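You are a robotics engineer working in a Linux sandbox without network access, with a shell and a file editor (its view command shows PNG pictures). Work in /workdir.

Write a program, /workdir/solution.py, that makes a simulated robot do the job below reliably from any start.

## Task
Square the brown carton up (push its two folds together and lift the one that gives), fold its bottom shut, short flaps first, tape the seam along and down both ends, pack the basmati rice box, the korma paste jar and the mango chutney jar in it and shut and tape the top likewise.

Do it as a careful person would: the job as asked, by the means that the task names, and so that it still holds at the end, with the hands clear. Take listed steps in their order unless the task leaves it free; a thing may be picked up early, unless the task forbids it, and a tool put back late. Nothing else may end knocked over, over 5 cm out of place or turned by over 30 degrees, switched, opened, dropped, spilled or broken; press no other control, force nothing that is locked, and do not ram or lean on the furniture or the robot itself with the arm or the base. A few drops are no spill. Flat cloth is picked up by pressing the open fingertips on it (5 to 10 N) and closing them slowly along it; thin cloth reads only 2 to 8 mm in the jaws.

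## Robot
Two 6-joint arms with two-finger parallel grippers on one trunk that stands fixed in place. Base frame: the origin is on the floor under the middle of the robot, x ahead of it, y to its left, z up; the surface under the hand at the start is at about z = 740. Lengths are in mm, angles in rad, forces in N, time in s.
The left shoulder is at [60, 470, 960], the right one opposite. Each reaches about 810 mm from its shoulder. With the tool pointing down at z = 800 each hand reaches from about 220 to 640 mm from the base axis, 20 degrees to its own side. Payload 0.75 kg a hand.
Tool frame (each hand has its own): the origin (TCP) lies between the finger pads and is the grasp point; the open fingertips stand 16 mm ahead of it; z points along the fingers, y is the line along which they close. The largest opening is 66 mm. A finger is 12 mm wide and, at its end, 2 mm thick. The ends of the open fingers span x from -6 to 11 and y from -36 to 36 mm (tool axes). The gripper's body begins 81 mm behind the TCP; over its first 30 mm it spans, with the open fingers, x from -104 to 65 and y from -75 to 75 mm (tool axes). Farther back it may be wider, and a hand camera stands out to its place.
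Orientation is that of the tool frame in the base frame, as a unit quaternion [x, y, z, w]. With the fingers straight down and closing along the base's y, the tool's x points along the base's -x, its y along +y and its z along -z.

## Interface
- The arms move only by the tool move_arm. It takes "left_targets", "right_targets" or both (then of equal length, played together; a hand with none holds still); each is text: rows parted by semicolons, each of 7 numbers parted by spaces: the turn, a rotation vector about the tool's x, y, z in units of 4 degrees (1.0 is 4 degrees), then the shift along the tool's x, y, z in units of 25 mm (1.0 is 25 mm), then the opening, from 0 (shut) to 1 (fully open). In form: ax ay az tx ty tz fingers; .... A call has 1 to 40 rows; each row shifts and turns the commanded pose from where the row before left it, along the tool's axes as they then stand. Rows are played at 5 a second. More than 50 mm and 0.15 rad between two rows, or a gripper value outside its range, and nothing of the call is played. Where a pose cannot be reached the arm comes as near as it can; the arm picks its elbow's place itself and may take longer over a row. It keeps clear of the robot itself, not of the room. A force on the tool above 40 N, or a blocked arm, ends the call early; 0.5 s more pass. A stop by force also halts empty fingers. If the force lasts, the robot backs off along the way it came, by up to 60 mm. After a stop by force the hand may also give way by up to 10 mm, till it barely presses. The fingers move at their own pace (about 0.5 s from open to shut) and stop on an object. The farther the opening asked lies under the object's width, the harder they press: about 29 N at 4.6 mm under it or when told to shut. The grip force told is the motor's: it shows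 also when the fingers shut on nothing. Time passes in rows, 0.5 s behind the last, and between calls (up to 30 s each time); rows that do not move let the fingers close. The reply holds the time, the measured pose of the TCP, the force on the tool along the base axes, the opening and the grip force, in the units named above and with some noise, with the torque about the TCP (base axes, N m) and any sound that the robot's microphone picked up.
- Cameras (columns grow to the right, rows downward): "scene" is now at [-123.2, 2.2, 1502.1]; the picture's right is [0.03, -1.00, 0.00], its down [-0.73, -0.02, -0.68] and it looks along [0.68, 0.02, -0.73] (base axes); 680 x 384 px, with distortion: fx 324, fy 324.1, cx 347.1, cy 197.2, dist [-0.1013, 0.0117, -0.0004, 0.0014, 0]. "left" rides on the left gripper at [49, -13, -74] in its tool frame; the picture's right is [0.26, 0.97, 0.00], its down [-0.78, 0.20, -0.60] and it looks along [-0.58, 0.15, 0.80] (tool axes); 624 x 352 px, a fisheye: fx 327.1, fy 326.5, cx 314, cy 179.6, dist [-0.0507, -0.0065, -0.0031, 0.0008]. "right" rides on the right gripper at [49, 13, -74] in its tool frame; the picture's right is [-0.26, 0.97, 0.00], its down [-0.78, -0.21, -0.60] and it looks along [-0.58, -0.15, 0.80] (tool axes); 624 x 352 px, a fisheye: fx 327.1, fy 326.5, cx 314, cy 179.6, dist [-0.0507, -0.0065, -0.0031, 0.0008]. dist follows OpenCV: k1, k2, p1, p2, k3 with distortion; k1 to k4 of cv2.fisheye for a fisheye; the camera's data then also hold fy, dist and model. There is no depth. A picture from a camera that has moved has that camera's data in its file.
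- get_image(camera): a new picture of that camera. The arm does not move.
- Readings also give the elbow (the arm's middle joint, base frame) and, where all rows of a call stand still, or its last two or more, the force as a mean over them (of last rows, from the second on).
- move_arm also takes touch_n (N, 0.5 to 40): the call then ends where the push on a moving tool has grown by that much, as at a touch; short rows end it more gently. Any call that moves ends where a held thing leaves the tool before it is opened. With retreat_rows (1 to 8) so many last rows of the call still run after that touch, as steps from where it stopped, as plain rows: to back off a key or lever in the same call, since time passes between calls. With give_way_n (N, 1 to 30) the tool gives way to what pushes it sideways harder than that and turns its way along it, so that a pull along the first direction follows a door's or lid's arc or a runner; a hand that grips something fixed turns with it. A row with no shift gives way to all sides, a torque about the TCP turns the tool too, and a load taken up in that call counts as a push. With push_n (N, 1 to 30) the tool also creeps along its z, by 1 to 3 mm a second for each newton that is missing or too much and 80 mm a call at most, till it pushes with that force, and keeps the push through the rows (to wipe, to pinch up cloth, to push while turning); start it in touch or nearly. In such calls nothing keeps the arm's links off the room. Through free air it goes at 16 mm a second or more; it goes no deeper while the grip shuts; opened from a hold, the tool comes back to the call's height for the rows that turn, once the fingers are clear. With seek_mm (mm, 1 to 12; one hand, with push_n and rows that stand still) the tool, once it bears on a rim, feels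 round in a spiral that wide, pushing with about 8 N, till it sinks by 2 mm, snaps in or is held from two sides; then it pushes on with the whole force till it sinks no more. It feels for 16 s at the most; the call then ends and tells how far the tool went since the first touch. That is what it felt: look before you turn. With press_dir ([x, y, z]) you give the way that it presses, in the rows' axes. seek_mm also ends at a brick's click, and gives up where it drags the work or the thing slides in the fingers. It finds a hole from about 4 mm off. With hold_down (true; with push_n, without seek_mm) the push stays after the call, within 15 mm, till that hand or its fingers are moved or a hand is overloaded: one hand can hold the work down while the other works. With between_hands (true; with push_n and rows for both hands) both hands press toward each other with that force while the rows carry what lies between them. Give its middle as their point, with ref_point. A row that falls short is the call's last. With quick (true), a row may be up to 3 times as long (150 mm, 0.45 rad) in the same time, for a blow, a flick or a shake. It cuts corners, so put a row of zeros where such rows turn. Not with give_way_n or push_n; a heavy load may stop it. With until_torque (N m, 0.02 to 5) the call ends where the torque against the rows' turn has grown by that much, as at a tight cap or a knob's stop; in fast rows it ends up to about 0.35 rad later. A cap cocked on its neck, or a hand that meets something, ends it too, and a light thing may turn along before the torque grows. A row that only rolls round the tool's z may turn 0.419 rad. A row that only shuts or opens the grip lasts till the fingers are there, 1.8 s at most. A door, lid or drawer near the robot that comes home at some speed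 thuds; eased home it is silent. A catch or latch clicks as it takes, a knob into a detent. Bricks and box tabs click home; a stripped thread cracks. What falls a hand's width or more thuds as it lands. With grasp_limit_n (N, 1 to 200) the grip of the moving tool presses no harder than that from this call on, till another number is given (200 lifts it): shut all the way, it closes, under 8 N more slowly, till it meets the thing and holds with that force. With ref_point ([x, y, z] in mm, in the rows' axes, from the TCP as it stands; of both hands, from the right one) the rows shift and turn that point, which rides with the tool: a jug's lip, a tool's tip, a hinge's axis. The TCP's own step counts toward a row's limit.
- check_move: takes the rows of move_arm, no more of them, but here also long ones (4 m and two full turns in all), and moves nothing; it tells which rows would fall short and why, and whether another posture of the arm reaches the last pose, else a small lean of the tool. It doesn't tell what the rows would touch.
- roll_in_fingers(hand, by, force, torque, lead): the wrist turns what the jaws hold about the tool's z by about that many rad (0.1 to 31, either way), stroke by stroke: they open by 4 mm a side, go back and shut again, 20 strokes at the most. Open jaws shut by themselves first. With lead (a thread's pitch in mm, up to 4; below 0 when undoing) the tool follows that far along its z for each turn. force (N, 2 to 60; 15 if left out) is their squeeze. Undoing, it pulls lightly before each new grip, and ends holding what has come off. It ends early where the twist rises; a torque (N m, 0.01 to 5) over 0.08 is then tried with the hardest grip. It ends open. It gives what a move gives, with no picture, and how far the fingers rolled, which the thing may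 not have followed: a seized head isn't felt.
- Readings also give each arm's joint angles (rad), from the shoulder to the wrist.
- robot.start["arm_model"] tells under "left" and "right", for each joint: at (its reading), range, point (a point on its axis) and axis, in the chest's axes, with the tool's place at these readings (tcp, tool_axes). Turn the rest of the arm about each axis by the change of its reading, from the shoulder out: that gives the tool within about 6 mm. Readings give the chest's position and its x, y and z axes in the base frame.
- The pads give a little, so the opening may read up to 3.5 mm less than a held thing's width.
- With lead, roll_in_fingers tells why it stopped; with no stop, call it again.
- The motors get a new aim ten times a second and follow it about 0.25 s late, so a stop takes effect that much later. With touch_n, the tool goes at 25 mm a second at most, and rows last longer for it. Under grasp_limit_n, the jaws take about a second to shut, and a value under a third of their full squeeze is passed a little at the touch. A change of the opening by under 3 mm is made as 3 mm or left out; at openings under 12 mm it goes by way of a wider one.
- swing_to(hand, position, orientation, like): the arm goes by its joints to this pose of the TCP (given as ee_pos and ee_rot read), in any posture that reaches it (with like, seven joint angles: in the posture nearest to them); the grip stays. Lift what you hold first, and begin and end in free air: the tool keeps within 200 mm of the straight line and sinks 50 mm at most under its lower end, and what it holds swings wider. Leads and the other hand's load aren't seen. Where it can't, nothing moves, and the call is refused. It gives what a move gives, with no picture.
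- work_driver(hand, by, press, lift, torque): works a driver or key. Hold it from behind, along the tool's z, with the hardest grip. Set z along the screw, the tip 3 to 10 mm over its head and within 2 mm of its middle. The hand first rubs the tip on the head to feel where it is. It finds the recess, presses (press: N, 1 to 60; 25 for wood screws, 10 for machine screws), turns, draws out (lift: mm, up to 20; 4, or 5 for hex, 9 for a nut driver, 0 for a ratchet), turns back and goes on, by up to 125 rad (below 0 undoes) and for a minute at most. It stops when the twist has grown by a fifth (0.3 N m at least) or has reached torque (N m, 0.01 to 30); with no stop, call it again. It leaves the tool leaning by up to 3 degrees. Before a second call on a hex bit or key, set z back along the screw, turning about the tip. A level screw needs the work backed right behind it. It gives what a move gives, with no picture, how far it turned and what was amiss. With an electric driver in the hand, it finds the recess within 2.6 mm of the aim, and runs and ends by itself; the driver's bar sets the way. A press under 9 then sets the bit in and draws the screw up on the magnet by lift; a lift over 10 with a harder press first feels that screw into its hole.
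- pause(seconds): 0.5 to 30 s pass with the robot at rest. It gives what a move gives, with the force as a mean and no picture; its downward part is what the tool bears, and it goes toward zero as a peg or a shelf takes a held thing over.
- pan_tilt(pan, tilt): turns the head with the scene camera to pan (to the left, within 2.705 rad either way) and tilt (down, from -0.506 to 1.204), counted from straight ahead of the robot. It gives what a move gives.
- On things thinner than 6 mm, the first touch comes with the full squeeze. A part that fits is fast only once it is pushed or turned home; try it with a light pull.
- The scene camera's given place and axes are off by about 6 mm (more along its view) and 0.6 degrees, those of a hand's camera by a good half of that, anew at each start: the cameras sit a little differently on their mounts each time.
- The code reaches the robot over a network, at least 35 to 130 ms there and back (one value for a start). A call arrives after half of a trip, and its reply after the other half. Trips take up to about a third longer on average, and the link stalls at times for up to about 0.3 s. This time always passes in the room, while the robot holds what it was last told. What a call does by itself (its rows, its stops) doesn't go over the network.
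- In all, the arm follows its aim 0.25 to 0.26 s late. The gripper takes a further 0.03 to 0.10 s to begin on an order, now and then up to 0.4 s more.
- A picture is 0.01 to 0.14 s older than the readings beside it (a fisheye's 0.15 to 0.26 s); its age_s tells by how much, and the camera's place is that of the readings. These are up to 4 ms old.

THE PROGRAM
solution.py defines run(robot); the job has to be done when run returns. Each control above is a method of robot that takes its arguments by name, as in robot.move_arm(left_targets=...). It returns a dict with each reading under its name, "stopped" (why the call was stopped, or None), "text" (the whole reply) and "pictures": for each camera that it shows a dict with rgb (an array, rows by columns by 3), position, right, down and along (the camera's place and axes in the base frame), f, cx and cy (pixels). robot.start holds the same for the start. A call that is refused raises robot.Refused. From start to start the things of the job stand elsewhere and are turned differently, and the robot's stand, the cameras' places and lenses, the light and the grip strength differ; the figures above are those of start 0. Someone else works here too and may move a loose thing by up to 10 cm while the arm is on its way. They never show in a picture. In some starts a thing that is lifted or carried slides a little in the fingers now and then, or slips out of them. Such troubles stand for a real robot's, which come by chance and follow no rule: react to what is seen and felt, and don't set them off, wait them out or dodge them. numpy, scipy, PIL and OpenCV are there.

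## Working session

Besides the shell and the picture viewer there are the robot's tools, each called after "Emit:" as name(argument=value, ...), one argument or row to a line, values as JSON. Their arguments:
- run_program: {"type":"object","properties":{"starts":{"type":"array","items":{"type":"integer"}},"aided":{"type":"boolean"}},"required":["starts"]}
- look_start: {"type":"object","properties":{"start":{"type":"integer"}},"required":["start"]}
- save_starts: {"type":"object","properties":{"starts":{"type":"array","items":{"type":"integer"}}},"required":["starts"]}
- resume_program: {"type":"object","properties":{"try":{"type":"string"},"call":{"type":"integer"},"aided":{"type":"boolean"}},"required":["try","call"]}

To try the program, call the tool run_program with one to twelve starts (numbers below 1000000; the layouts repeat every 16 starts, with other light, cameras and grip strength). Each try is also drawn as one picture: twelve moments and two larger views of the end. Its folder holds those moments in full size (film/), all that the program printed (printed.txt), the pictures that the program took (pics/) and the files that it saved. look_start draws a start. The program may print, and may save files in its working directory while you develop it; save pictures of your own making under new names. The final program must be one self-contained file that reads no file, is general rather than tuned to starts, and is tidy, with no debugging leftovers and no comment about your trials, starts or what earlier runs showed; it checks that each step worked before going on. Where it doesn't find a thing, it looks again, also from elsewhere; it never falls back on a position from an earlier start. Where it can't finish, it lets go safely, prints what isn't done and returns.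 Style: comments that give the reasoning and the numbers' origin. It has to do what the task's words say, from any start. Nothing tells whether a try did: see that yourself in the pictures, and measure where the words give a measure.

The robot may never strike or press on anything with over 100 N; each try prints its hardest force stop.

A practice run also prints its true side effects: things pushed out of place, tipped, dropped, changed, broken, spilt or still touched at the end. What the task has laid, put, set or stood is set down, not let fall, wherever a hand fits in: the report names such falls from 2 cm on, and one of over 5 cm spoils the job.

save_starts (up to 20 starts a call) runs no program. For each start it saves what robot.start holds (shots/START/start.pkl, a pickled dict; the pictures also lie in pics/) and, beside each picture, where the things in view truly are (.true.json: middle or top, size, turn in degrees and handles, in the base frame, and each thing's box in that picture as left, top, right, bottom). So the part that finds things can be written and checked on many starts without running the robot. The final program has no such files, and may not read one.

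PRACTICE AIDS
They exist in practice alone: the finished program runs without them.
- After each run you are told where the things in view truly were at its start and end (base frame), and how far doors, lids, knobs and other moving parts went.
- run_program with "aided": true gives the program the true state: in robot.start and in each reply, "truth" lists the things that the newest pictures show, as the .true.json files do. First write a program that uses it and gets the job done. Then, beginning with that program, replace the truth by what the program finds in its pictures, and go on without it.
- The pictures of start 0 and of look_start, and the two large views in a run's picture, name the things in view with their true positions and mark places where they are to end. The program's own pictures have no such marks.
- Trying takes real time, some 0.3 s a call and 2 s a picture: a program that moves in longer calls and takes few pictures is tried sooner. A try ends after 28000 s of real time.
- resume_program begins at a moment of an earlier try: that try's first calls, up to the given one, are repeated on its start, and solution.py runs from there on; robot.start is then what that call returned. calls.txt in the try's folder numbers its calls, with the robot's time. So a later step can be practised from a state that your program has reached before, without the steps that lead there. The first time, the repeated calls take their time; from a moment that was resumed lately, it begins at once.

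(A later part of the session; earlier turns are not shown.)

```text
truly, at the start (base frame, mm): brown carton middle [395.0, -205.0, 742.0], turned -90.0 degrees; basmati rice box middle [560.0, 41.0, 773.0], turned 42.0 degrees; brown carton inside top [350.0, -205.0, 818.0], turned -90.0 degrees; korma paste jar middle [353.0, 42.0, 773.0], turned 1.0 degrees; mango chutney jar middle [447.0, 156.0, 773.0], turned -149.0 degrees; lid middle [353.0, 42.0, 802.0], turned 1.0 degrees; lid middle [447.0, 156.0, 802.0], turned -149.0 degrees; gold star middle [395.0, 245.0, 777.0], turned -90.0 degrees; brown carton left bottom flap middle [310.0, -170.0, 748.0], turned to 0.0 degrees (shut 90.0, open 0.0); brown carton front bottom flap middle [306.0, -205.0, 742.0], turned to 0.0 degrees (shut 90.0, open 0.0); brown carton left wall middle [395.0, -170.0, 748.0], turned to 2.0 degrees (shut 90.0, open 0.0); brown carton back bottom flap middle [306.0, -355.0, 751.0], turned to 0.0 degrees (shut 90.0, open 0.0); brown carton back wall middle [395.0, -355.0, 751.0], turned to 178.0 degrees (shut 90.0, open 0.0); wooden bead middle [330.0, 306.0, 752.0], turned 90.0 degrees; red candle middle [482.0, 273.0, 773.0], turned 90.0 degrees; brown carton left top flap middle [480.0, -170.0, 748.0], turned to 0.0 degrees (shut 90.0, open 0.0)
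truly, at the end (base frame, mm): brown carton middle [391.0, 15.0, 792.0], turned -32.0 degrees; wooden bead middle [330.0, 430.0, 752.0], turned 90.0 degrees; wooden bead middle [330.0, 368.0, 752.0], turned 90.0 degrees; wooden bead middle [392.0, 399.0, 752.0], turned 90.0 degrees; wooden bead middle [392.0, 337.0, 752.0], turned 90.0 degrees; red candle middle [482.0, 408.0, 773.0], turned 90.0 degrees; wooden bead middle [330.0, 306.0, 752.0], turned 90.0 degrees; red tree stand middle [435.0, 610.0, 855.0], turned -90.0 degrees; white candle middle [482.0, 363.0, 773.0], turned 90.0 degrees; red tape gun middle [516.0, -559.0, 769.0], turned 96.0 degrees; red candle middle [527.0, 408.0, 773.0], turned 90.0 degrees; white candle middle [482.0, 318.0, 773.0], turned 90.0 degrees; gold star middle [395.0, 245.0, 777.0], turned -90.0 degrees; red candle middle [527.0, 363.0, 773.0], turned 90.0 degrees; red candle middle [482.0, 273.0, 773.0], turned 90.0 degrees; candle holder middle [505.0, 340.0, 748.0], turned -90.0 degrees
truly, parts that move: brown carton left bottom flap turns from 90 (shut) to 0 (open) degrees: 0 at the start, 0 to 151.3 on the way, 90 at the end; brown carton front bottom flap turns from 90 (shut) to 0 (open) degrees: 0 at the start, -0.6 to 90.5 on the way, 90 at the end; brown carton left wall turns from 90 (shut) to 0 (open) degrees: 2 at the start, 2 to 135 on the way, 89.7 at the end; brown carton back bottom flap turns from 90 (shut) to 0 (open) degrees: 0 at the start, -2.8 to 90.5 on the way, 90 at the end; brown carton back wall turns from 90 (shut) to 0 (open) degrees: 178 at the start, 45 to 178 on the way, 90.2 at the end; brown carton left top flap turns from 90 (shut) to 0 (open) degrees: 0 at the start, -74.1 to 110.4 on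 the way, 90 at the end; brown carton front top flap turns from 90 (shut) to 0 (open) degrees: 0 at the start, -73.9 to 90.3 on the way, 90.3 at the end; brown carton back top flap turns from 90 (shut) to 0 (open) degrees: 0 at the start, -76.4 to 90.9 on the way, 90.2 at the end
tape: stopped in row 32 (right hand): the held thing left the tool; the commanded pose is now the measured one
tidy_gun: the tape gun is not under the hand
tidy_gun: the tape gun is not under the hand
tidy_gun: the tape gun is not under the hand
tidy_gun: the tape gun is not under the hand
tidy_gun: the tape gun is not under the hand
tidy_gun: the tape gun is not under the hand
tidy_gun: the tape gun is not under the hand
tidy_gun: the tape gun is not under the hand
tidy_gun: the tape gun is not under the hand
tidy_gun: the tape gun is not under the hand
tidy_gun: the tape gun is not under the hand
tidy_gun: the tape gun is not under the hand
Stopped: too many tries at tidy gun. Not done: put the tape gun back.

start 120: the program ran to its end; ended at 1109 s after 519 calls; force stops 0; side effects: none; picture: runs/158_start120/film.png
truly, at the start (base frame, mm): basmati rice box middle [599.0, 126.0, 773.0], turned 9.0 degrees; brown carton inside top [396.0, -110.0, 818.0], turned -117.0 degrees; korma paste jar middle [477.0, 81.0, 773.0], turned 10.0 degrees; mango chutney jar middle [314.0, 87.0, 773.0], turned -32.0 degrees; lid middle [314.0, 87.0, 802.0], turned -32.0 degrees; lid middle [477.0, 81.0, 802.0], turned 10.0 degrees; brown carton back wall middle [367.0, -264.0, 751.0], turned to 178.0 degrees (shut 90.0, open 0.0); brown carton back bottom flap middle [288.0, -224.0, 751.0], turned to 0.0 degrees (shut 90.0, open 0.0); brown carton front bottom flap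 middle [357.0, -90.0, 742.0], turned to 0.0 degrees (shut 90.0, open 0.0); brown carton left wall middle [452.0, -100.0, 748.0], turned to 2.0 degrees (shut 90.0, open 0.0); brown carton left bottom flap middle [376.0, -61.0, 748.0], turned to 0.0 degrees (shut 90.0, open 0.0); brown carton back top flap middle [446.0, -305.0, 751.0], turned to 0.0 degrees (shut 90.0, open 0.0); brown carton front top flap middle [515.0, -172.0, 742.0], turned to 0.0 degrees (shut 90.0, open 0.0); brown carton left top flap middle [527.0, -138.0, 748.0], turned to 0.0 degrees (shut 90.0, open 0.0); gold star middle [445.0, 295.0, 777.0], turned -90.0 degrees; wooden bead middle [380.0, 356.0, 752.0], turned 90.0 degrees
truly, at the end (base frame, mm): brown carton middle [399.0, 10.0, 792.0], turned -32.0 degrees; wooden bead middle [380.0, 480.0, 752.0], turned 90.0 degrees; wooden bead middle [380.0, 418.0, 752.0], turned 90.0 degrees; wooden bead middle [380.0, 356.0, 752.0], turned 90.0 degrees; wooden bead middle [442.0, 449.0, 752.0], turned 90.0 degrees; red tape gun middle [440.0, -498.0, 769.0], turned 16.0 degrees; wooden bead middle [442.0, 387.0, 752.0], turned 90.0 degrees; gold star middle [445.0, 295.0, 777.0], turned -90.0 degrees; red candle middle [532.0, 458.0, 773.0], turned 90.0 degrees; white candle middle [532.0, 413.0, 773.0], turned 90.0 degrees; white candle middle [532.0, 368.0, 773.0], turned 90.0 degrees; red candle middle [532.0, 323.0, 773.0], turned 90.0 degrees; red candle middle [577.0, 458.0, 773.0], turned 90.0 degrees; red tree stand middle [485.0, 660.0, 855.0], turned -90.0 degrees; red candle middle [577.0, 413.0, 773.0], turned 90.0 degrees; candle holder middle [555.0, 390.0, 748.0], turned -90.0 degrees
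truly, parts that move: brown carton back wall turns from 90 (shut) to 0 (open) degrees: 178 at the start, 45 to 178 on the way, 90.1 at the end; brown carton back bottom flap turns from 90 (shut) to 0 (open) degrees: 0 at the start, -2.7 to 90.4 on the way, 90 at the end; brown carton front bottom flap turns from 90 (shut) to 0 (open) degrees: 0 at the start, -1.1 to 90.4 on the way, 90 at the end; brown carton left wall turns from 90 (shut) to 0 (open) degrees: 2 at the start, 2 to 135 on the way, 89.9 at the end; brown carton left bottom flap turns from 90 (shut) to 0 (open) degrees: 0 at the start, 0 to 150.8 on the way, 89.7 at the end; brown carton back top flap turns from 90 (shut) to 0 (open) degrees: 0 at the start, -78.7 to 90.8 on the way, 90.2 at the end; brown carton front top flap turns from 90 (shut) to 0 (open) degrees: 0 at the start, -71 to 90.3 on the way, 90.3 at the end; brown carton left top flap turns from 90 (shut) to 0 (open) degrees: 0 at the start, -70.9 to 108.9 on the way, 90 at the end

start 121: the program ran to its end; ended at 1346 s after 755 calls; force stops 0; side effects: none; picture: runs/158_start121/film.png
truly, at the start (base frame, mm): brown carton middle [466.0, -97.0, 742.0], turned -109.0 degrees; basmati rice box middle [588.0, 188.0, 773.0], turned -128.0 degrees; brown carton inside top [424.0, -82.0, 818.0], turned -109.0 degrees; korma paste jar middle [471.0, 199.0, 773.0], turned 116.0 degrees; mango chutney jar middle [387.0, 139.0, 773.0], turned -82.0 degrees; lid middle [471.0, 199.0, 802.0], turned 116.0 degrees; lid middle [387.0, 139.0, 802.0], turned -82.0 degrees; brown carton front bottom flap middle [382.0, -67.0, 742.0], turned to 0.0 degrees (shut 90.0, open 0.0); brown carton left bottom flap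 middle [398.0, -35.0, 748.0], turned to 0.0 degrees (shut 90.0, open 0.0); gold star middle [445.0, 395.0, 777.0], turned -90.0 degrees; brown carton back bottom flap middle [333.0, -209.0, 751.0], turned to 0.0 degrees (shut 90.0, open 0.0); brown carton left wall middle [478.0, -63.0, 748.0], turned to 2.0 degrees (shut 90.0, open 0.0); red candle middle [532.0, 423.0, 773.0], turned 90.0 degrees; brown carton back wall middle [417.0, -238.0, 751.0], turned to 178.0 degrees (shut 90.0, open 0.0); wooden bead middle [380.0, 456.0, 752.0], turned 90.0 degrees; white candle middle [577.0, 423.0, 773.0], turned 90.0 degrees
truly, at the end (base frame, mm): brown carton middle [393.0, 15.0, 792.0], turned -31.0 degrees; red tape gun middle [414.0, -498.0, 767.0], turned 100.0 degrees; wooden bead middle [380.0, 456.0, 752.0], turned 90.0 degrees; wooden bead middle [380.0, 518.0, 752.0], turned 90.0 degrees; gold star middle [445.0, 395.0, 777.0], turned -90.0 degrees; wooden bead middle [380.0, 580.0, 752.0], turned 90.0 degrees; wooden bead middle [442.0, 487.0, 752.0], turned 90.0 degrees; wooden bead middle [442.0, 549.0, 752.0], turned 90.0 degrees; white candle middle [532.0, 468.0, 773.0], turned 90.0 degrees; white candle middle [532.0, 513.0, 773.0], turned 90.0 degrees; red candle middle [532.0, 423.0, 773.0], turned 90.0 degrees; red candle middle [532.0, 558.0, 773.0], turned 90.0 degrees; white candle middle [577.0, 468.0, 773.0], turned 90.0 degrees; red candle middle [577.0, 513.0, 773.0], turned 90.0 degrees; white candle middle [577.0, 423.0, 773.0], turned 90.0 degrees; candle holder middle [555.0, 490.0, 748.0], turned -90.0 degrees
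truly, parts that move: brown carton front bottom flap turns from 90 (shut) to 0 (open) degrees: 0 at the start, -0.5 to 90.5 on the way, 90 at the end; brown carton left bottom flap turns from 90 (shut) to 0 (open) degrees: 0 at the start, -0.2 to 150.3 on the way, 89.7 at the end; brown carton back bottom flap turns from 90 (shut) to 0 (open) degrees: 0 at the start, -2.7 to 90.5 on the way, 90 at the end; brown carton left wall turns from 90 (shut) to 0 (open) degrees: 2 at the start, 2 to 135 on the way, 89.1 at the end; brown carton back wall turns from 90 (shut) to 0 (open) degrees: 178 at the start, 45 to 178 on the way, 90.9 at the end; brown carton left top flap turns from 90 (shut) to 0 (open) degrees: 0 at the start, -73 to 108.8 on the way, 90 at the end; brown carton front top flap turns from 90 (shut) to 0 (open) degrees: 0 at the start, -76.7 to 90.3 on the way, 90.3 at the end; brown carton back top flap turns from 90 (shut) to 0 (open) degrees: 0 at the start, -78.6 to 90.5 on the way, 90.2 at the end
make_room: the rice box is not under the hand
make_room: stopped in row 6 (left hand): the held thing left the tool; the commanded pose is now the measured one
tape: stopped in row 3 (right hand): the held thing left the tool; the commanded pose is now the measured one
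tidy_gun: the tape gun is nowhere to be seen
tidy_gun: the tape gun is nowhere to be seen
tidy_gun: the tape gun is nowhere to be seen
tidy_gun: the tape gun is nowhere to be seen
tidy_gun: the tape gun is nowhere to be seen
tidy_gun: the tape gun is nowhere to be seen
tidy_gun: the tape gun is nowhere to be seen
tidy_gun: the tape gun is nowhere to be seen
tidy_gun: the tape gun is nowhere to be seen
tidy_gun: the tape gun is nowhere to be seen
tidy_gun: the tape gun is nowhere to be seen
tidy_gun: the tape gun is nowhere to be seen
Stopped: too many tries at tidy gun. Not done: put the tape gun back.

start 122: the program ran to its end; ended at 1014 s after 457 calls; force stops 0; side effects: none; picture: runs/158_start122/film.png
truly, at the start (base frame, mm): basmati rice box middle [572.0, 280.0, 773.0], turned 40.0 degrees; brown carton inside top [400.0, -55.0, 818.0], turned -90.0 degrees; korma paste jar middle [610.0, 165.0, 773.0], turned 123.0 degrees; mango chutney jar middle [447.0, 241.0, 773.0], turned -113.0 degrees; brown carton left bottom flap middle [360.0, -20.0, 748.0], turned to 0.0 degrees (shut 90.0, open 0.0); brown carton front bottom flap middle [356.0, -55.0, 742.0], turned to 0.0 degrees (shut 90.0, open 0.0); brown carton back bottom flap middle [356.0, -205.0, 751.0], turned to 0.0 degrees (shut 90.0, open 0.0); brown carton left wall middle [445.0, -20.0, 748.0], turned to 2.0 degrees (shut 90.0, open 0.0); red tree stand middle [485.0, 760.0, 855.0], turned -90.0 degrees; wooden bead middle [380.0, 580.0, 752.0], turned 90.0 degrees; brown carton back wall middle [445.0, -205.0, 751.0], turned to 178.0 degrees (shut 90.0, open 0.0); brown carton left top flap middle [530.0, -20.0, 748.0], turned to 0.0 degrees (shut 90.0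, open 0.0); wooden bead middle [380.0, 518.0, 752.0], turned 90.0 degrees; wooden bead middle [442.0, 549.0, 752.0], turned 90.0 degrees; brown carton front top flap middle [534.0, -55.0, 742.0], turned to 0.0 degrees (shut 90.0, open 0.0); brown carton back top flap middle [534.0, -205.0, 751.0], turned to 0.0 degrees (shut 90.0, open 0.0)
truly, at the end (base frame, mm): brown carton middle [391.0, 13.0, 792.0], turned -32.0 degrees; wooden bead middle [380.0, 456.0, 752.0], turned 90.0 degrees; wooden bead middle [380.0, 518.0, 752.0], turned 90.0 degrees; gold star middle [445.0, 395.0, 777.0], turned -90.0 degrees; wooden bead middle [380.0, 580.0, 752.0], turned 90.0 degrees; wooden bead middle [442.0, 487.0, 752.0], turned 90.0 degrees; red tape gun middle [461.0, -468.0, 769.0], turned 10.0 degrees; wooden bead middle [442.0, 549.0, 752.0], turned 90.0 degrees; white candle middle [532.0, 468.0, 773.0], turned 90.0 degrees; white candle middle [532.0, 513.0, 773.0], turned 90.0 degrees; red candle middle [532.0, 423.0, 773.0], turned 90.0 degrees; red candle middle [532.0, 558.0, 773.0], turned 90.0 degrees; white candle middle [577.0, 468.0, 773.0], turned 90.0 degrees; red candle middle [577.0, 513.0, 773.0], turned 90.0 degrees; white candle middle [577.0, 423.0, 773.0], turned 90.0 degrees; candle holder middle [555.0, 490.0, 748.0], turned -90.0 degrees
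truly, parts that move: brown carton left bottom flap turns from 90 (shut) to 0 (open) degrees: 0 at the start, 0 to 150.6 on the way, 89.9 at the end; brown carton front bottom flap turns from 90 (shut) to 0 (open) degrees: 0 at the start, -1.2 to 90.3 on the way, 90 at the end; brown carton back bottom flap turns from 90 (shut) to 0 (open) degrees: 0 at the start, -2.9 to 90.3 on the way, 90 at the end; brown carton left wall turns from 90 (shut) to 0 (open) degrees: 2 at the start, 2 to 135 on the way, 87.4 at the end; brown carton back wall turns from 90 (shut) to 0 (open) degrees: 178 at the start, 45 to 178 on the way, 92.6 at the end; brown carton left top flap turns from 90 (shut) to 0 (open) degrees: 0 at the start, -74 to 109.2 on the way, 90 at the end; brown carton front top flap turns from 90 (shut) to 0 (open) degrees: 0 at the start, -77 to 90.4 on the way, 90.3 at the end; brown carton back top flap turns from 90 (shut) to 0 (open) degrees: 0 at the start, -73.1 to 90.4 on the way, 90.2 at the end

start 123: the program ran to its end; ended at 1032 s after 463 calls; force stops 0; side effects: none; picture: runs/158_start123/film.png
truly, at the start (base frame, mm): brown carton middle [362.0, -162.0, 742.0], turned -69.0 degrees; basmati rice box middle [507.0, 96.0, 773.0], turned 36.0 degrees; brown carton inside top [320.0, -178.0, 818.0], turned -69.0 degrees; korma paste jar middle [386.0, 29.0, 773.0], turned -58.0 degrees; mango chutney jar middle [531.0, 242.0, 773.0], turned -148.0 degrees; lid middle [386.0, 29.0, 802.0], turned -58.0 degrees; brown carton left bottom flap middle [270.0, -159.0, 748.0], turned to 0.0 degrees (shut 90.0, open 0.0); brown carton front bottom flap middle [279.0, -194.0, 742.0], turned to 0.0 degrees (shut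 90.0, open 0.0); brown carton left wall middle [349.0, -129.0, 748.0], turned to 2.0 degrees (shut 90.0, open 0.0); brown carton back bottom flap middle [332.0, -334.0, 751.0], turned to 0.0 degrees (shut 90.0, open 0.0); brown carton back wall middle [415.0, -302.0, 751.0], turned to 178.0 degrees (shut 90.0, open 0.0); brown carton left top flap middle [429.0, -99.0, 748.0], turned to 0.0 degrees (shut 90.0, open 0.0); brown carton front top flap middle [445.0, -130.0, 742.0], turned to 0.0 degrees (shut 90.0, open 0.0); brown carton back top flap middle [498.0, -270.0, 751.0], turned to 0.0 degrees (shut 90.0, open 0.0); lid middle [531.0, 242.0, 802.0], turned -148.0 degrees; gold star middle [445.0, 295.0, 777.0], turned -90.0 degrees
truly, at the end (base frame, mm): brown carton middle [395.0, 14.0, 792.0], turned -31.0 degrees; wooden bead middle [380.0, 480.0, 752.0], turned 90.0 degrees; wooden bead middle [380.0, 418.0, 752.0], turned 90.0 degrees; wooden bead middle [380.0, 356.0, 752.0], turned 90.0 degrees; wooden bead middle [442.0, 449.0, 752.0], turned 90.0 degrees; wooden bead middle [442.0, 387.0, 752.0], turned 90.0 degrees; gold star middle [445.0, 295.0, 777.0], turned -90.0 degrees; red candle middle [532.0, 458.0, 773.0], turned 90.0 degrees; red tape gun middle [504.0, -540.0, 769.0], turned 1.0 degrees; white candle middle [532.0, 413.0, 773.0], turned 90.0 degrees; white candle middle [532.0, 368.0, 773.0], turned 90.0 degrees; red tree stand middle [485.0, 660.0, 855.0], turned -90.0 degrees; red candle middle [532.0, 323.0, 773.0], turned 90.0 degrees; red candle middle [577.0, 458.0, 773.0], turned 90.0 degrees; red candle middle [577.0, 413.0, 773.0], turned 90.0 degrees; candle holder middle [555.0, 390.0, 748.0], turned -90.0 degrees
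truly, parts that move: brown carton left bottom flap turns from 90 (shut) to 0 (open) degrees: 0 at the start, 0 to 150.9 on the way, 89.7 at the end; brown carton front bottom flap turns from 90 (shut) to 0 (open) degrees: 0 at the start, -1.7 to 90.4 on the way, 90 at the end; brown carton left wall turns from 90 (shut) to 0 (open) degrees: 2 at the start, 2 to 135 on the way, 88.1 at the end; brown carton back bottom flap turns from 90 (shut) to 0 (open) degrees: 0 at the start, -2.9 to 90.5 on the way, 90 at the end; brown carton back wall turns from 90 (shut) to 0 (open) degrees: 178 at the start, 45 to 178 on the way, 91.9 at the end; brown carton left top flap turns from 90 (shut) to 0 (open) degrees: 0 at the start, -72.2 to 109.4 on the way, 90 at the end; brown carton front top flap turns from 90 (shut) to 0 (open) degrees: 0 at the start, -75.3 to 90.3 on the way, 90.3 at the end; brown carton back top flap turns from 90 (shut) to 0 (open) degrees: 0 at the start, -76.7 to 90.4 on the way, 90.2 at the end

start 124: the program ran to its end; ended at 1026 s after 469 calls; force stops 0; side effects: none; picture: runs/158_start124/film.png
truly, at the start (base frame, mm): brown carton middle [445.0, -205.0, 742.0], turned -90.0 degrees; basmati rice box middle [308.0, 101.0, 773.0], turned 82.0 degrees; brown carton inside top [400.0, -205.0, 818.0], turned -90.0 degrees; korma paste jar middle [505.0, 160.0, 773.0], turned 32.0 degrees; mango chutney jar middle [455.0, 0.0, 773.0], turned -84.0 degrees; lid middle [455.0, 0.0, 802.0], turned -84.0 degrees; lid middle [505.0, 160.0, 802.0], turned 32.0 degrees; gold star middle [445.0, 245.0, 777.0], turned -90.0 degrees; wooden bead middle [380.0, 306.0, 752.0], turned 90.0 degrees; brown carton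 left bottom flap middle [360.0, -170.0, 748.0], turned to 0.0 degrees (shut 90.0, open 0.0); red candle middle [532.0, 273.0, 773.0], turned 90.0 degrees; brown carton left wall middle [445.0, -170.0, 748.0], turned to 2.0 degrees (shut 90.0, open 0.0); brown carton front bottom flap middle [356.0, -205.0, 742.0], turned to 0.0 degrees (shut 90.0, open 0.0); wooden bead middle [442.0, 337.0, 752.0], turned 90.0 degrees; white candle middle [577.0, 273.0, 773.0], turned 90.0 degrees; white candle middle [532.0, 318.0, 773.0], turned 90.0 degrees
truly, at the end (base frame, mm): brown carton middle [391.0, 9.0, 792.0], turned -33.0 degrees; wooden bead middle [380.0, 430.0, 752.0], turned 90.0 degrees; wooden bead middle [380.0, 368.0, 752.0], turned 90.0 degrees; wooden bead middle [442.0, 399.0, 752.0], turned 90.0 degrees; wooden bead middle [380.0, 306.0, 752.0], turned 90.0 degrees; wooden bead middle [442.0, 337.0, 752.0], turned 90.0 degrees; red tape gun middle [449.0, -610.0, 769.0], turned 6.0 degrees; red candle middle [532.0, 408.0, 773.0], turned 90.0 degrees; red tree stand middle [485.0, 610.0, 855.0], turned -90.0 degrees; white candle middle [532.0, 363.0, 773.0], turned 90.0 degrees; gold star middle [445.0, 245.0, 777.0], turned -90.0 degrees; white candle middle [532.0, 318.0, 773.0], turned 90.0 degrees; red candle middle [577.0, 408.0, 773.0], turned 90.0 degrees; red candle middle [577.0, 363.0, 773.0], turned 90.0 degrees; red candle middle [532.0, 273.0, 773.0], turned 90.0 degrees; candle holder middle [555.0, 340.0, 748.0], turned -90.0 degrees
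truly, parts that move: brown carton left bottom flap turns from 90 (shut) to 0 (open) degrees: 0 at the start, 0 to 149.8 on the way, 89.9 at the end; brown carton left wall turns from 90 (shut) to 0 (open) degrees: 2 at the start, 2 to 135 on the way, 87.4 at the end; brown carton front bottom flap turns from 90 (shut) to 0 (open) degrees: 0 at the start, -0.1 to 90.5 on the way, 90 at the end; brown carton back bottom flap turns from 90 (shut) to 0 (open) degrees: 0 at the start, -2.9 to 90.5 on the way, 90 at the end; brown carton back wall turns from 90 (shut) to 0 (open) degrees: 178 at the start, 45 to 178 on the way, 92.6 at the end; brown carton left top flap turns from 90 (shut) to 0 (open) degrees: 0 at the start, -77.7 to 112.2 on the way, 90 at the end; brown carton front top flap turns from 90 (shut) to 0 (open) degrees: 0 at the start, -76.5 to 90.3 on the way, 90.3 at the end; brown carton back top flap turns from 90 (shut) to 0 (open) degrees: 0 at the start, -77.4 to 90.4 on the way, 90.2 at the end

start 125: the program ran to its end; ended at 979 s after 442 calls; force stops 0; side effects: none; picture: runs/158_start125/film.png
truly, at the start (base frame, mm): basmati rice box middle [524.0, 259.0, 773.0], turned -13.0 degrees; brown carton inside top [400.0, -55.0, 818.0], turned -90.0 degrees; korma paste jar middle [334.0, 209.0, 773.0], turned 10.0 degrees; mango chutney jar middle [411.0, 149.0, 773.0], turned 101.0 degrees; brown carton front bottom flap middle [356.0, -55.0, 742.0], turned to 0.0 degrees (shut 90.0, open 0.0); brown carton left bottom flap middle [360.0, -20.0, 748.0], turned to 0.0 degrees (shut 90.0, open 0.0); brown carton back bottom flap middle [356.0, -205.0, 751.0], turned to 0.0 degrees (shut 90.0, open 0.0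); brown carton left wall middle [445.0, -20.0, 748.0], turned to 2.0 degrees (shut 90.0, open 0.0); lid middle [334.0, 209.0, 802.0], turned 10.0 degrees; brown carton back wall middle [445.0, -205.0, 751.0], turned to 178.0 degrees (shut 90.0, open 0.0); lid middle [411.0, 149.0, 802.0], turned 101.0 degrees; brown carton left top flap middle [530.0, -20.0, 748.0], turned to 0.0 degrees (shut 90.0, open 0.0); brown carton front top flap middle [534.0, -55.0, 742.0], turned to 0.0 degrees (shut 90.0, open 0.0); brown carton back top flap middle [534.0, -205.0, 751.0], turned to 0.0 degrees (shut 90.0, open 0.0); gold star middle [445.0, 395.0, 777.0], turned -90.0 degrees; wooden bead middle [380.0, 456.0, 752.0], turned 90.0 degrees
truly, at the end (base frame, mm): brown carton middle [391.0, 15.0, 792.0], turned -31.0 degrees; wooden bead middle [380.0, 456.0, 752.0], turned 90.0 degrees; wooden bead middle [380.0, 518.0, 752.0], turned 90.0 degrees; gold star middle [445.0, 395.0, 777.0], turned -90.0 degrees; wooden bead middle [380.0, 580.0, 752.0], turned 90.0 degrees; wooden bead middle [442.0, 487.0, 752.0], turned 90.0 degrees; red tape gun middle [459.0, -471.0, 769.0], turned 10.0 degrees; wooden bead middle [442.0, 549.0, 752.0], turned 90.0 degrees; white candle middle [532.0, 468.0, 773.0], turned 90.0 degrees; white candle middle [532.0, 513.0, 773.0], turned 90.0 degrees; red candle middle [532.0, 423.0, 773.0], turned 90.0 degrees; red candle middle [532.0, 558.0, 773.0], turned 90.0 degrees; white candle middle [577.0, 468.0, 773.0], turned 90.0 degrees; red candle middle [577.0, 513.0, 773.0], turned 90.0 degrees; candle holder middle [555.0, 490.0, 748.0], turned -90.0 degrees; white candle middle [577.0, 423.0, 773.0], turned 90.0 degrees
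truly, parts that move: brown carton front bottom flap turns from 90 (shut) to 0 (open) degrees: 0 at the start, 0 to 90.6 on the way, 90 at the end; brown carton left bottom flap turns from 90 (shut) to 0 (open) degrees: 0 at the start, 0 to 151.2 on the way, 90 at the end; brown carton back bottom flap turns from 90 (shut) to 0 (open) degrees: 0 at the start, -2.9 to 90.6 on the way, 90 at the end; brown carton left wall turns from 90 (shut) to 0 (open) degrees: 2 at the start, 2 to 135 on the way, 87.9 at the end; brown carton back wall turns from 90 (shut) to 0 (open) degrees: 178 at the start, 45 to 178 on the way, 92.1 at the end; brown carton left top flap turns from 90 (shut) to 0 (open) degrees: 0 at the start, -73.3 to 108.6 on the way, 90 at the end; brown carton front top flap turns from 90 (shut) to 0 (open) degrees: 0 at the start, -76.6 to 90.3 on the way, 90.3 at the end; brown carton back top flap turns from 90 (shut) to 0 (open) degrees: 0 at the start, -78.6 to 90.4 on the way, 90.2 at the end

start 126: the program ran to its end; ended at 1060 s after 499 calls; force stops 0; side effects: none; picture: runs/158_start126/film.png
truly, at the start (base frame, mm): brown carton middle [445.0, -105.0, 742.0], turned -90.0 degrees; basmati rice box middle [484.0, 146.0, 773.0], turned 132.0 degrees; brown carton inside top [400.0, -105.0, 818.0], turned -90.0 degrees; korma paste jar middle [313.0, 103.0, 773.0], turned 172.0 degrees; mango chutney jar middle [619.0, 138.0, 773.0], turned -79.0 degrees; lid middle [313.0, 103.0, 802.0], turned 172.0 degrees; brown carton left bottom flap middle [360.0, -70.0, 748.0], turned to 0.0 degrees (shut 90.0, open 0.0); brown carton front bottom flap middle [356.0, -105.0, 742.0], turned to 0.0 degrees (shut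 90.0, open 0.0); brown carton back bottom flap middle [356.0, -255.0, 751.0], turned to 0.0 degrees (shut 90.0, open 0.0); brown carton left wall middle [445.0, -70.0, 748.0], turned to 2.0 degrees (shut 90.0, open 0.0); brown carton back wall middle [445.0, -255.0, 751.0], turned to 178.0 degrees (shut 90.0, open 0.0); gold star middle [445.0, 345.0, 777.0], turned -90.0 degrees; brown carton left top flap middle [530.0, -70.0, 748.0], turned to 0.0 degrees (shut 90.0, open 0.0); brown carton front top flap middle [534.0, -105.0, 742.0], turned to 0.0 degrees (shut 90.0, open 0.0); brown carton back top flap middle [534.0, -255.0, 751.0], turned to 0.0 degrees (shut 90.0, open 0.0); wooden bead middle [380.0, 406.0, 752.0], turned 90.0 degrees
truly, at the end (base frame, mm): brown carton middle [392.0, 12.0, 792.0], turned -30.0 degrees; wooden bead middle [380.0, 468.0, 752.0], turned 90.0 degrees; wooden bead middle [380.0, 530.0, 752.0], turned 90.0 degrees; wooden bead middle [380.0, 406.0, 752.0], turned 90.0 degrees; wooden bead middle [442.0, 499.0, 752.0], turned 90.0 degrees; wooden bead middle [442.0, 437.0, 752.0], turned 90.0 degrees; red tape gun middle [463.0, -515.0, 769.0], turned 11.0 degrees; gold star middle [445.0, 345.0, 777.0], turned -90.0 degrees; white candle middle [532.0, 463.0, 773.0], turned 90.0 degrees; red candle middle [532.0, 508.0, 773.0], turned 90.0 degrees; white candle middle [532.0, 418.0, 773.0], turned 90.0 degrees; red candle middle [532.0, 373.0, 773.0], turned 90.0 degrees; red candle middle [577.0, 463.0, 773.0], turned 90.0 degrees; red candle middle [577.0, 508.0, 773.0], turned 90.0 degrees; white candle middle [577.0, 418.0, 773.0], turned 90.0 degrees; candle holder middle [555.0, 440.0, 748.0], turned -90.0 degrees
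truly, parts that move: brown carton left bottom flap turns from 90 (shut) to 0 (open) degrees: 0 at the start, 0 to 152.1 on the way, 90.1 at the end; brown carton front bottom flap turns from 90 (shut) to 0 (open) degrees: 0 at the start, -0.5 to 90.7 on the way, 90 at the end; brown carton back bottom flap turns from 90 (shut) to 0 (open) degrees: 0 at the start, -3 to 90.7 on the way, 90 at the end; brown carton left wall turns from 90 (shut) to 0 (open) degrees: 2 at the start, 2 to 135 on the way, 88.3 at the end; brown carton back wall turns from 90 (shut) to 0 (open) degrees: 178 at the start, 45 to 178 on the way, 91.7 at the end; brown carton left top flap turns from 90 (shut) to 0 (open) degrees: 0 at the start, -72.8 to 110 on the way, 90 at the end; brown carton front top flap turns from 90 (shut) to 0 (open) degrees: 0 at the start, -74.3 to 90.3 on the way, 90.3 at the end; brown carton back top flap turns from 90 (shut) to 0 (open) degrees: 0 at the start, -78.2 to 90.4 on the way, 90.2 at the end

start 127: the program ran to its end; ended at 1092 s after 496 calls; force stops 0; side effects: none; picture: runs/158_start127/film.png
truly, at the start (base frame, mm): brown carton middle [437.0, -145.0, 742.0], turned -89.0 degrees; basmati rice box middle [556.0, 176.0, 773.0], turned -138.0 degrees; brown carton inside top [392.0, -146.0, 818.0], turned -89.0 degrees; korma paste jar middle [387.0, 24.0, 773.0], turned 79.0 degrees; mango chutney jar middle [299.0, 35.0, 773.0], turned 11.0 degrees; lid middle [299.0, 35.0, 802.0], turned 11.0 degrees; lid middle [387.0, 24.0, 802.0], turned 79.0 degrees; brown carton front bottom flap middle [348.0, -146.0, 742.0], turned to 0.0 degrees (shut 90.0, open 0.0); brown carton left bottom flap middle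 [352.0, -111.0, 748.0], turned to 0.0 degrees (shut 90.0, open 0.0); brown carton back bottom flap middle [351.0, -296.0, 751.0], turned to 0.0 degrees (shut 90.0, open 0.0); brown carton left wall middle [436.0, -110.0, 748.0], turned to 2.0 degrees (shut 90.0, open 0.0); brown carton back wall middle [439.0, -295.0, 751.0], turned to 178.0 degrees (shut 90.0, open 0.0); brown carton left top flap middle [521.0, -108.0, 748.0], turned to 0.0 degrees (shut 90.0, open 0.0); brown carton front top flap middle [526.0, -143.0, 742.0], turned to 0.0 degrees (shut 90.0, open 0.0); brown carton back top flap middle [528.0, -293.0, 751.0], turned to 0.0 degrees (shut 90.0, open 0.0); gold star middle [445.0, 245.0, 777.0], turned -90.0 degrees
truly, at the end (base frame, mm): brown carton middle [385.0, 14.0, 792.0], turned -30.0 degrees; wooden bead middle [380.0, 430.0, 752.0], turned 90.0 degrees; wooden bead middle [380.0, 368.0, 752.0], turned 90.0 degrees; wooden bead middle [442.0, 399.0, 752.0], turned 90.0 degrees; wooden bead middle [380.0, 306.0, 752.0], turned 90.0 degrees; wooden bead middle [442.0, 337.0, 752.0], turned 90.0 degrees; red candle middle [532.0, 408.0, 773.0], turned 90.0 degrees; red tree stand middle [485.0, 610.0, 855.0], turned -90.0 degrees; white candle middle [532.0, 363.0, 773.0], turned 90.0 degrees; gold star middle [445.0, 245.0, 777.0], turned -90.0 degrees; white candle middle [532.0, 318.0, 773.0], turned 90.0 degrees; red candle middle [577.0, 408.0, 773.0], turned 90.0 degrees; red candle middle [577.0, 363.0, 773.0], turned 90.0 degrees; red tape gun middle [549.0, -598.0, 769.0], turned 9.0 degrees; red candle middle [532.0, 273.0, 773.0], turned 90.0 degrees; candle holder middle [555.0, 340.0, 748.0], turned -90.0 degrees
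truly, parts that move: brown carton front bottom flap turns from 90 (shut) to 0 (open) degrees: 0 at the start, -0.2 to 90.6 on the way, 90 at the end; brown carton left bottom flap turns from 90 (shut) to 0 (open) degrees: 0 at the start, 0 to 151.3 on the way, 89.7 at the end; brown carton back bottom flap turns from 90 (shut) to 0 (open) degrees: 0 at the start, -2.6 to 90.6 on the way, 90 at the end; brown carton left wall turns from 90 (shut) to 0 (open) degrees: 2 at the start, 2 to 135 on the way, 88.3 at the end; brown carton back wall turns from 90 (shut) to 0 (open) degrees: 178 at the start, 45 to 178 on the way, 91.7 at the end; brown carton left top flap turns from 90 (shut) to 0 (open) degrees: 0 at the start, -71.9 to 108.9 on the way, 90 at the end; brown carton front top flap turns from 90 (shut) to 0 (open) degrees: 0 at the start, -72.4 to 90.3 on the way, 90.3 at the end; brown carton back top flap turns from 90 (shut) to 0 (open) degrees: 0 at the start, -80.7 to 90.4 on the way, 90.2 at the end
```

```bash
cd /workdir && cat src/d4_eyes.py; grep -n "gun\|GUN" src/d2_things.py src/c_model.py | head -40
```

```text
class Eyes:
    """Takes the pictures and finds the things of the job in them."""

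    def __init__(self, arms):
        self.arms, self.mounts = arms, {camera: np.zeros(6) for camera in CAMERAS}
        self.goods_view = None

    def shot(self, camera, scale=1):
        view = View(self.arms.call("get_image", camera=camera)["pictures"][camera], scale)
        return Shot(camera, view, self.arms.reading(camera) if camera in HANDS else None)

    def view(self, camera="scene", scale=1):
        shot = self.shot(camera, scale)
        shot.view.eye, shot.view.axes = true_camera(shot, self.arms.offsets, self.mounts)
        return shot.view

    def calibrate(self, carton):
        """Hands and cameras are up to 20 mm and 6 degrees from where they are read; looks at the table take that out."""
        arms, shots = self.arms, [self.shot("scene")]
        # One hand comes in over the middle as the other goes out.
        for left, right in zip(LOOKS, LOOKS[::-1]):
            arms.swing({"left": pose_for("left", left).gripping(1), "right": pose_for("right", right * MIRROR).gripping(1)})
            arms.call("pause", seconds=0.5)
            shots += [self.shot(hand) for hand in HANDS]
        arms.offsets, self.mounts = calibration(shots, surface_with(carton.frame))
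        for hand in HANDS:
            arms.put_at(hand, HOME[hand])

    def find(self, what, hand, detect, least, view=None):
        """Tries the head's camera, then the hand's own from four places, its picture shrunk to the head's scale."""
        score, found = detect(view or self.view())
        if score >= least:
            return found
        for x, y in ((300, 470), (420, 330), (300, 240), (360, 60)):
            self.arms.swing({hand: within_reach(hand, Pose(vec(x, y * SIDE[hand], 1060), DOWN, 1))})
            score, found = detect(self.view(hand, 0.5))
            if score >= least:
                self.arms.put_at(hand, HOME[hand])
                return found
        raise Setback(f"the {what} is nowhere to be seen")

    def carton(self, expected, before, lost):
        """The carton after a step, which may have left it as before; with lost, it may be anywhere near."""
        ranges = {k: (int(min(pair)) - 16, min(int(max(pair)) + 16, 108 if k % 4 < 2 else 92))
                  for k, pair in enumerate(zip(expected.flaps, before.flaps)) if np.ptp(pair) > 15}

        def detect(view):
            edges, reach = Edges(view), (170, 44) if lost else (110, 16)
            score, carton = located(edges, expected, *reach)
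            if before is not expected:
                other_score, other = located(edges, before, *reach)
                if other_score > 1.1 * score:
                    score, carton = other_score, other
            if carton.stance == BOTTOM_UP and max(expected.flaps[2:]) < 25 and (lost or ranges):
                return score, fit_short_flaps(edges, carton)
            if expected.flaps == SHUT.get(carton.stance) and tape_along(view, carton) > 0.9:
                return score, carton._replace(flaps=expected.flaps)
            if lost and ranges:
                carton = located(edges, fit_flaps(edges, carton, ranges), 0, 0)[1]
            return score, fit_flaps(edges, carton, ranges)

        # The score is in mm of edge, each worth about 0.3: even the shut carton has more than 350.
        return self.find("carton", "right", detect, 270)

    def carton_by_hands(self, guess, mm=0):
        """The carton while the hands hide part of it."""
        return located(Edges(self.view()), guess, mm, 12)[1]

    def carton_under_hand(self, hand, carton):
        """The carton's frame as that hand's own camera sees it, which is the right one to aim that hand by."""
        return Frame(carton.frame.c + offset_in(self.view(hand, 0.3), carton), carton.frame.psi)

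    def goods(self, names, last):
        view = self.goods_view = self.view()
        return {name: self.find(name, "left", rice_in if name == RICE else lambda v: jar_in(v, name, last.get(name)), 0.5, view)
                for name in names}

    def good_under_hand(self, name, good):
        score, seen = top_in(self.view("left"), name, good)
        if score < (0.55 if name == RICE else 0.8):
            raise Setback(f"the {name} is not under the hand")
        return seen

    def strayed_to(self, name, guess):
        seen = newly_in(self.view(), self.goods_view, name)
        return guess if seen is None else seen

    def lying(self, name, near):
        """The good if it lies on its side, else None. From anywhere but right above, a standing box looks as wide."""
        focus = vec(-63, 17, 131)    # in the tool's axes: what the camera sees between the open fingertips
        for _ in range(2):
            # At this lean the camera looks down, and the gripper's long side keeps off the trunk and the wall.
            jaws = unit(level(SHOULDER["left"] - near)) * (1 if near[0] < 420 else -1)
            axes = turn(jaws, 26) @ tool_axes(-Z, jaws)
            pose = Pose(near + (TABLE + JAR_RADIUS) * Z - axes @ focus, axes, 1)
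            self.arms.swing({"left": within_reach("left", pose, pivot=focus)})
            self.arms.call("pause", seconds=0.5)
            score, good = lying_in(self.view("left", 0.5), name, near)
            near = good.p
        # Far out, the camera looks at a slant and sees a standing jar's side, but then its lid fits better.
        standing = 0 if name == RICE else top_in(self.view("left"), name, good)[0]
        return good if score > max(0.8, standing) else None

    def room(self, name, goods):
        return room_in(self.view(), name, goods)

    def gun(self):
        return self.find("tape gun", "right", gun_in, 0.5)

    def gun_under_hand(self, gun):
        score, seen = handle_in(self.view("right"), gun)
        if score < 0.7:
            raise Setback("the tape gun is not under the hand")
        return seen

    def roller(self, guess, along):
        """The roller in the right tool's axes."""
        view, hand = self.view(), self.arms.measured("right")
        lying = hand.axes @ turn(Y, -GUN_LEAN)
        score, seen = roller_in(view, lying[:, (1, 0, 2)] * (-1, 1, -1), hand.p + hand.axes @ guess, along)
        return hand.axes.T @ (seen - hand.p) if score > 0.3 else guess

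    def tape_on(self, carton):
        """The share of the seam under tape, and its lengths down both ends; the right hand looks behind the carton."""
        view = self.view()
        if tape_along(view, carton) < 0.5:
            return 0, 0, 0
        pose = Pose(carton.frame.at(-205, -15, HINGE[carton.stance] + 60), turn(Z, carton.frame.psi + 90) @ DOWN, 1)
        self.arms.swing({"right": within_reach("right", pose)})
        behind = self.view("right", 0.3)
        behind.eye -= offset_in(behind, carton._replace(flaps=SHUT[carton.stance]))
        self.arms.put_at("right", HOME["right"])
        return tape_along(view, carton), tape_down(view, carton, 1), tape_down(behind, carton, -1)
src/d2_things.py:192:def gun_in(view):
src/d2_things.py:193:    """The tape gun as it lies: a red hub in an orange roll, and a red handle. Gives a score of up to 1, too."""
src/d2_things.py:213:def handle_in(view, gun):
src/d2_things.py:214:    """The gun's frame from the outline of its red handle, seen from close above. Gives a score of up to 1, too."""
src/d2_things.py:220:                                lattice((*gun.c[:2], gun.psi, 0), (44, 44, 16, 0), (22, 22, 8, 0)), (2, 2, 2, 6))
src/d2_things.py:225:    """The held gun's roller: a small black end beside the foot of a band of tape. Gives a score of about 1, too.
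src/d2_things.py:227:    Between the flat pads the gun can slide along itself, by so many mm at most, and swing along the roller's axle.
src/c_model.py:35:# The tape gun lies on its side; in its frame, w runs from the handle toward the roller.
src/c_model.py:39:GUN_LEAN = 45
src/c_model.py:40:ROLLER, ROLLER_AXLE, ROLLER_RADIUS = turn(Y, -GUN_LEAN) @ vec(186, 35, 12), turn(Y, -GUN_LEAN) @ Z, 13
src/c_model.py:41:SAG = 4                                        # the gun's nose droops by this angle, so it is gripped as much the other way
src/c_model.py:42:TWIST = 7                                      # pressed on a wall, the gun twists in the jaws by this angle
```

```bash
cd /workdir && for s in 119 121; do ls runs/158_start$s/pics | grep png | tail -60 | tr '\n' ' '; echo; done; cat work/pp.py
```

```text
383_scene.png 384_scene.png 387_left.png 394_scene.png 402_scene.png 403_scene.png 406_scene.png 428_scene.png 429_scene.png 430_scene.png 431_scene.png 434_scene.png 435_left.png 439_scene.png 442_right.png 449_scene.png 457_scene.png 464_scene.png 465_scene.png 488_scene.png 489_scene.png 492_right.png 497_scene.png 498_scene.png 501_right.png 506_scene.png 507_scene.png 510_right.png 515_scene.png 516_scene.png 519_right.png 524_scene.png 525_scene.png 526_scene.png 528_right.png 530_scene.png 531_scene.png 534_right.png 539_scene.png 540_scene.png 543_right.png 548_scene.png 549_scene.png 552_right.png 557_scene.png 558_scene.png 561_right.png 566_scene.png 567_scene.png 570_right.png 575_scene.png 576_scene.png 579_right.png 584_scene.png 585_scene.png 588_right.png 593_scene.png 594_scene.png 597_right.png 602_scene.png 
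647_right.png 652_scene.png 653_scene.png 655_right.png 657_right.png 659_right.png 661_right.png 666_scene.png 667_scene.png 668_scene.png 670_right.png 672_scene.png 673_scene.png 675_right.png 677_right.png 679_right.png 681_right.png 686_scene.png 687_scene.png 689_right.png 691_right.png 693_right.png 695_right.png 700_scene.png 701_scene.png 703_right.png 705_right.png 707_right.png 709_right.png 714_scene.png 715_scene.png 717_right.png 719_right.png 721_right.png 723_right.png 728_scene.png 729_scene.png 731_right.png 733_right.png 735_right.png 737_right.png 742_scene.png 743_scene.png 745_right.png 747_right.png 749_right.png 751_right.png 756_scene.png 757_scene.png 759_right.png 761_right.png 763_right.png 765_right.png 770_scene.png 771_scene.png 773_right.png 775_right.png 777_right.png 779_right.png 784_scene.png 
# pp.py run_start cols scale name[:x0,y0,x1,y1] ...
import sys,glob,cv2,numpy as np
d,cols,sc=sys.argv[1],int(sys.argv[2]),float(sys.argv[3]); ims=[]
for a in sys.argv[4:]:
    n,_,box=a.partition(':'); dd=d
    if '/' in n: dd,n=n.split('/')
    f=sorted(glob.glob(f'/workdir/runs/{dd.replace("s","_start")}/pics/{n}*.png'))[0]; im=cv2.imread(f)
    if box: x0,y0,x1,y1=map(int,box.split(',')); im=im[y0:y1,x0:x1]
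    im=cv2.resize(im,None,fx=sc,fy=sc,interpolation=cv2.INTER_CUBIC if sc>1 else cv2.INTER_AREA); cv2.putText(im,dd+' '+n,(2,12),0,.45,(255,255,0),1); ims.append(im)
h=max(a.shape[0] for a in ims); w=max(a.shape[1] for a in ims); M=np.zeros((h*-(-len(ims)//cols),w*cols,3),np.uint8)
for i,a in enumerate(ims): M[i//cols*h:i//cols*h+a.shape[0],i%cols*w:i%cols*w+a.shape[1]]=a
cv2.imwrite('/workdir/work/a.png',M)
```

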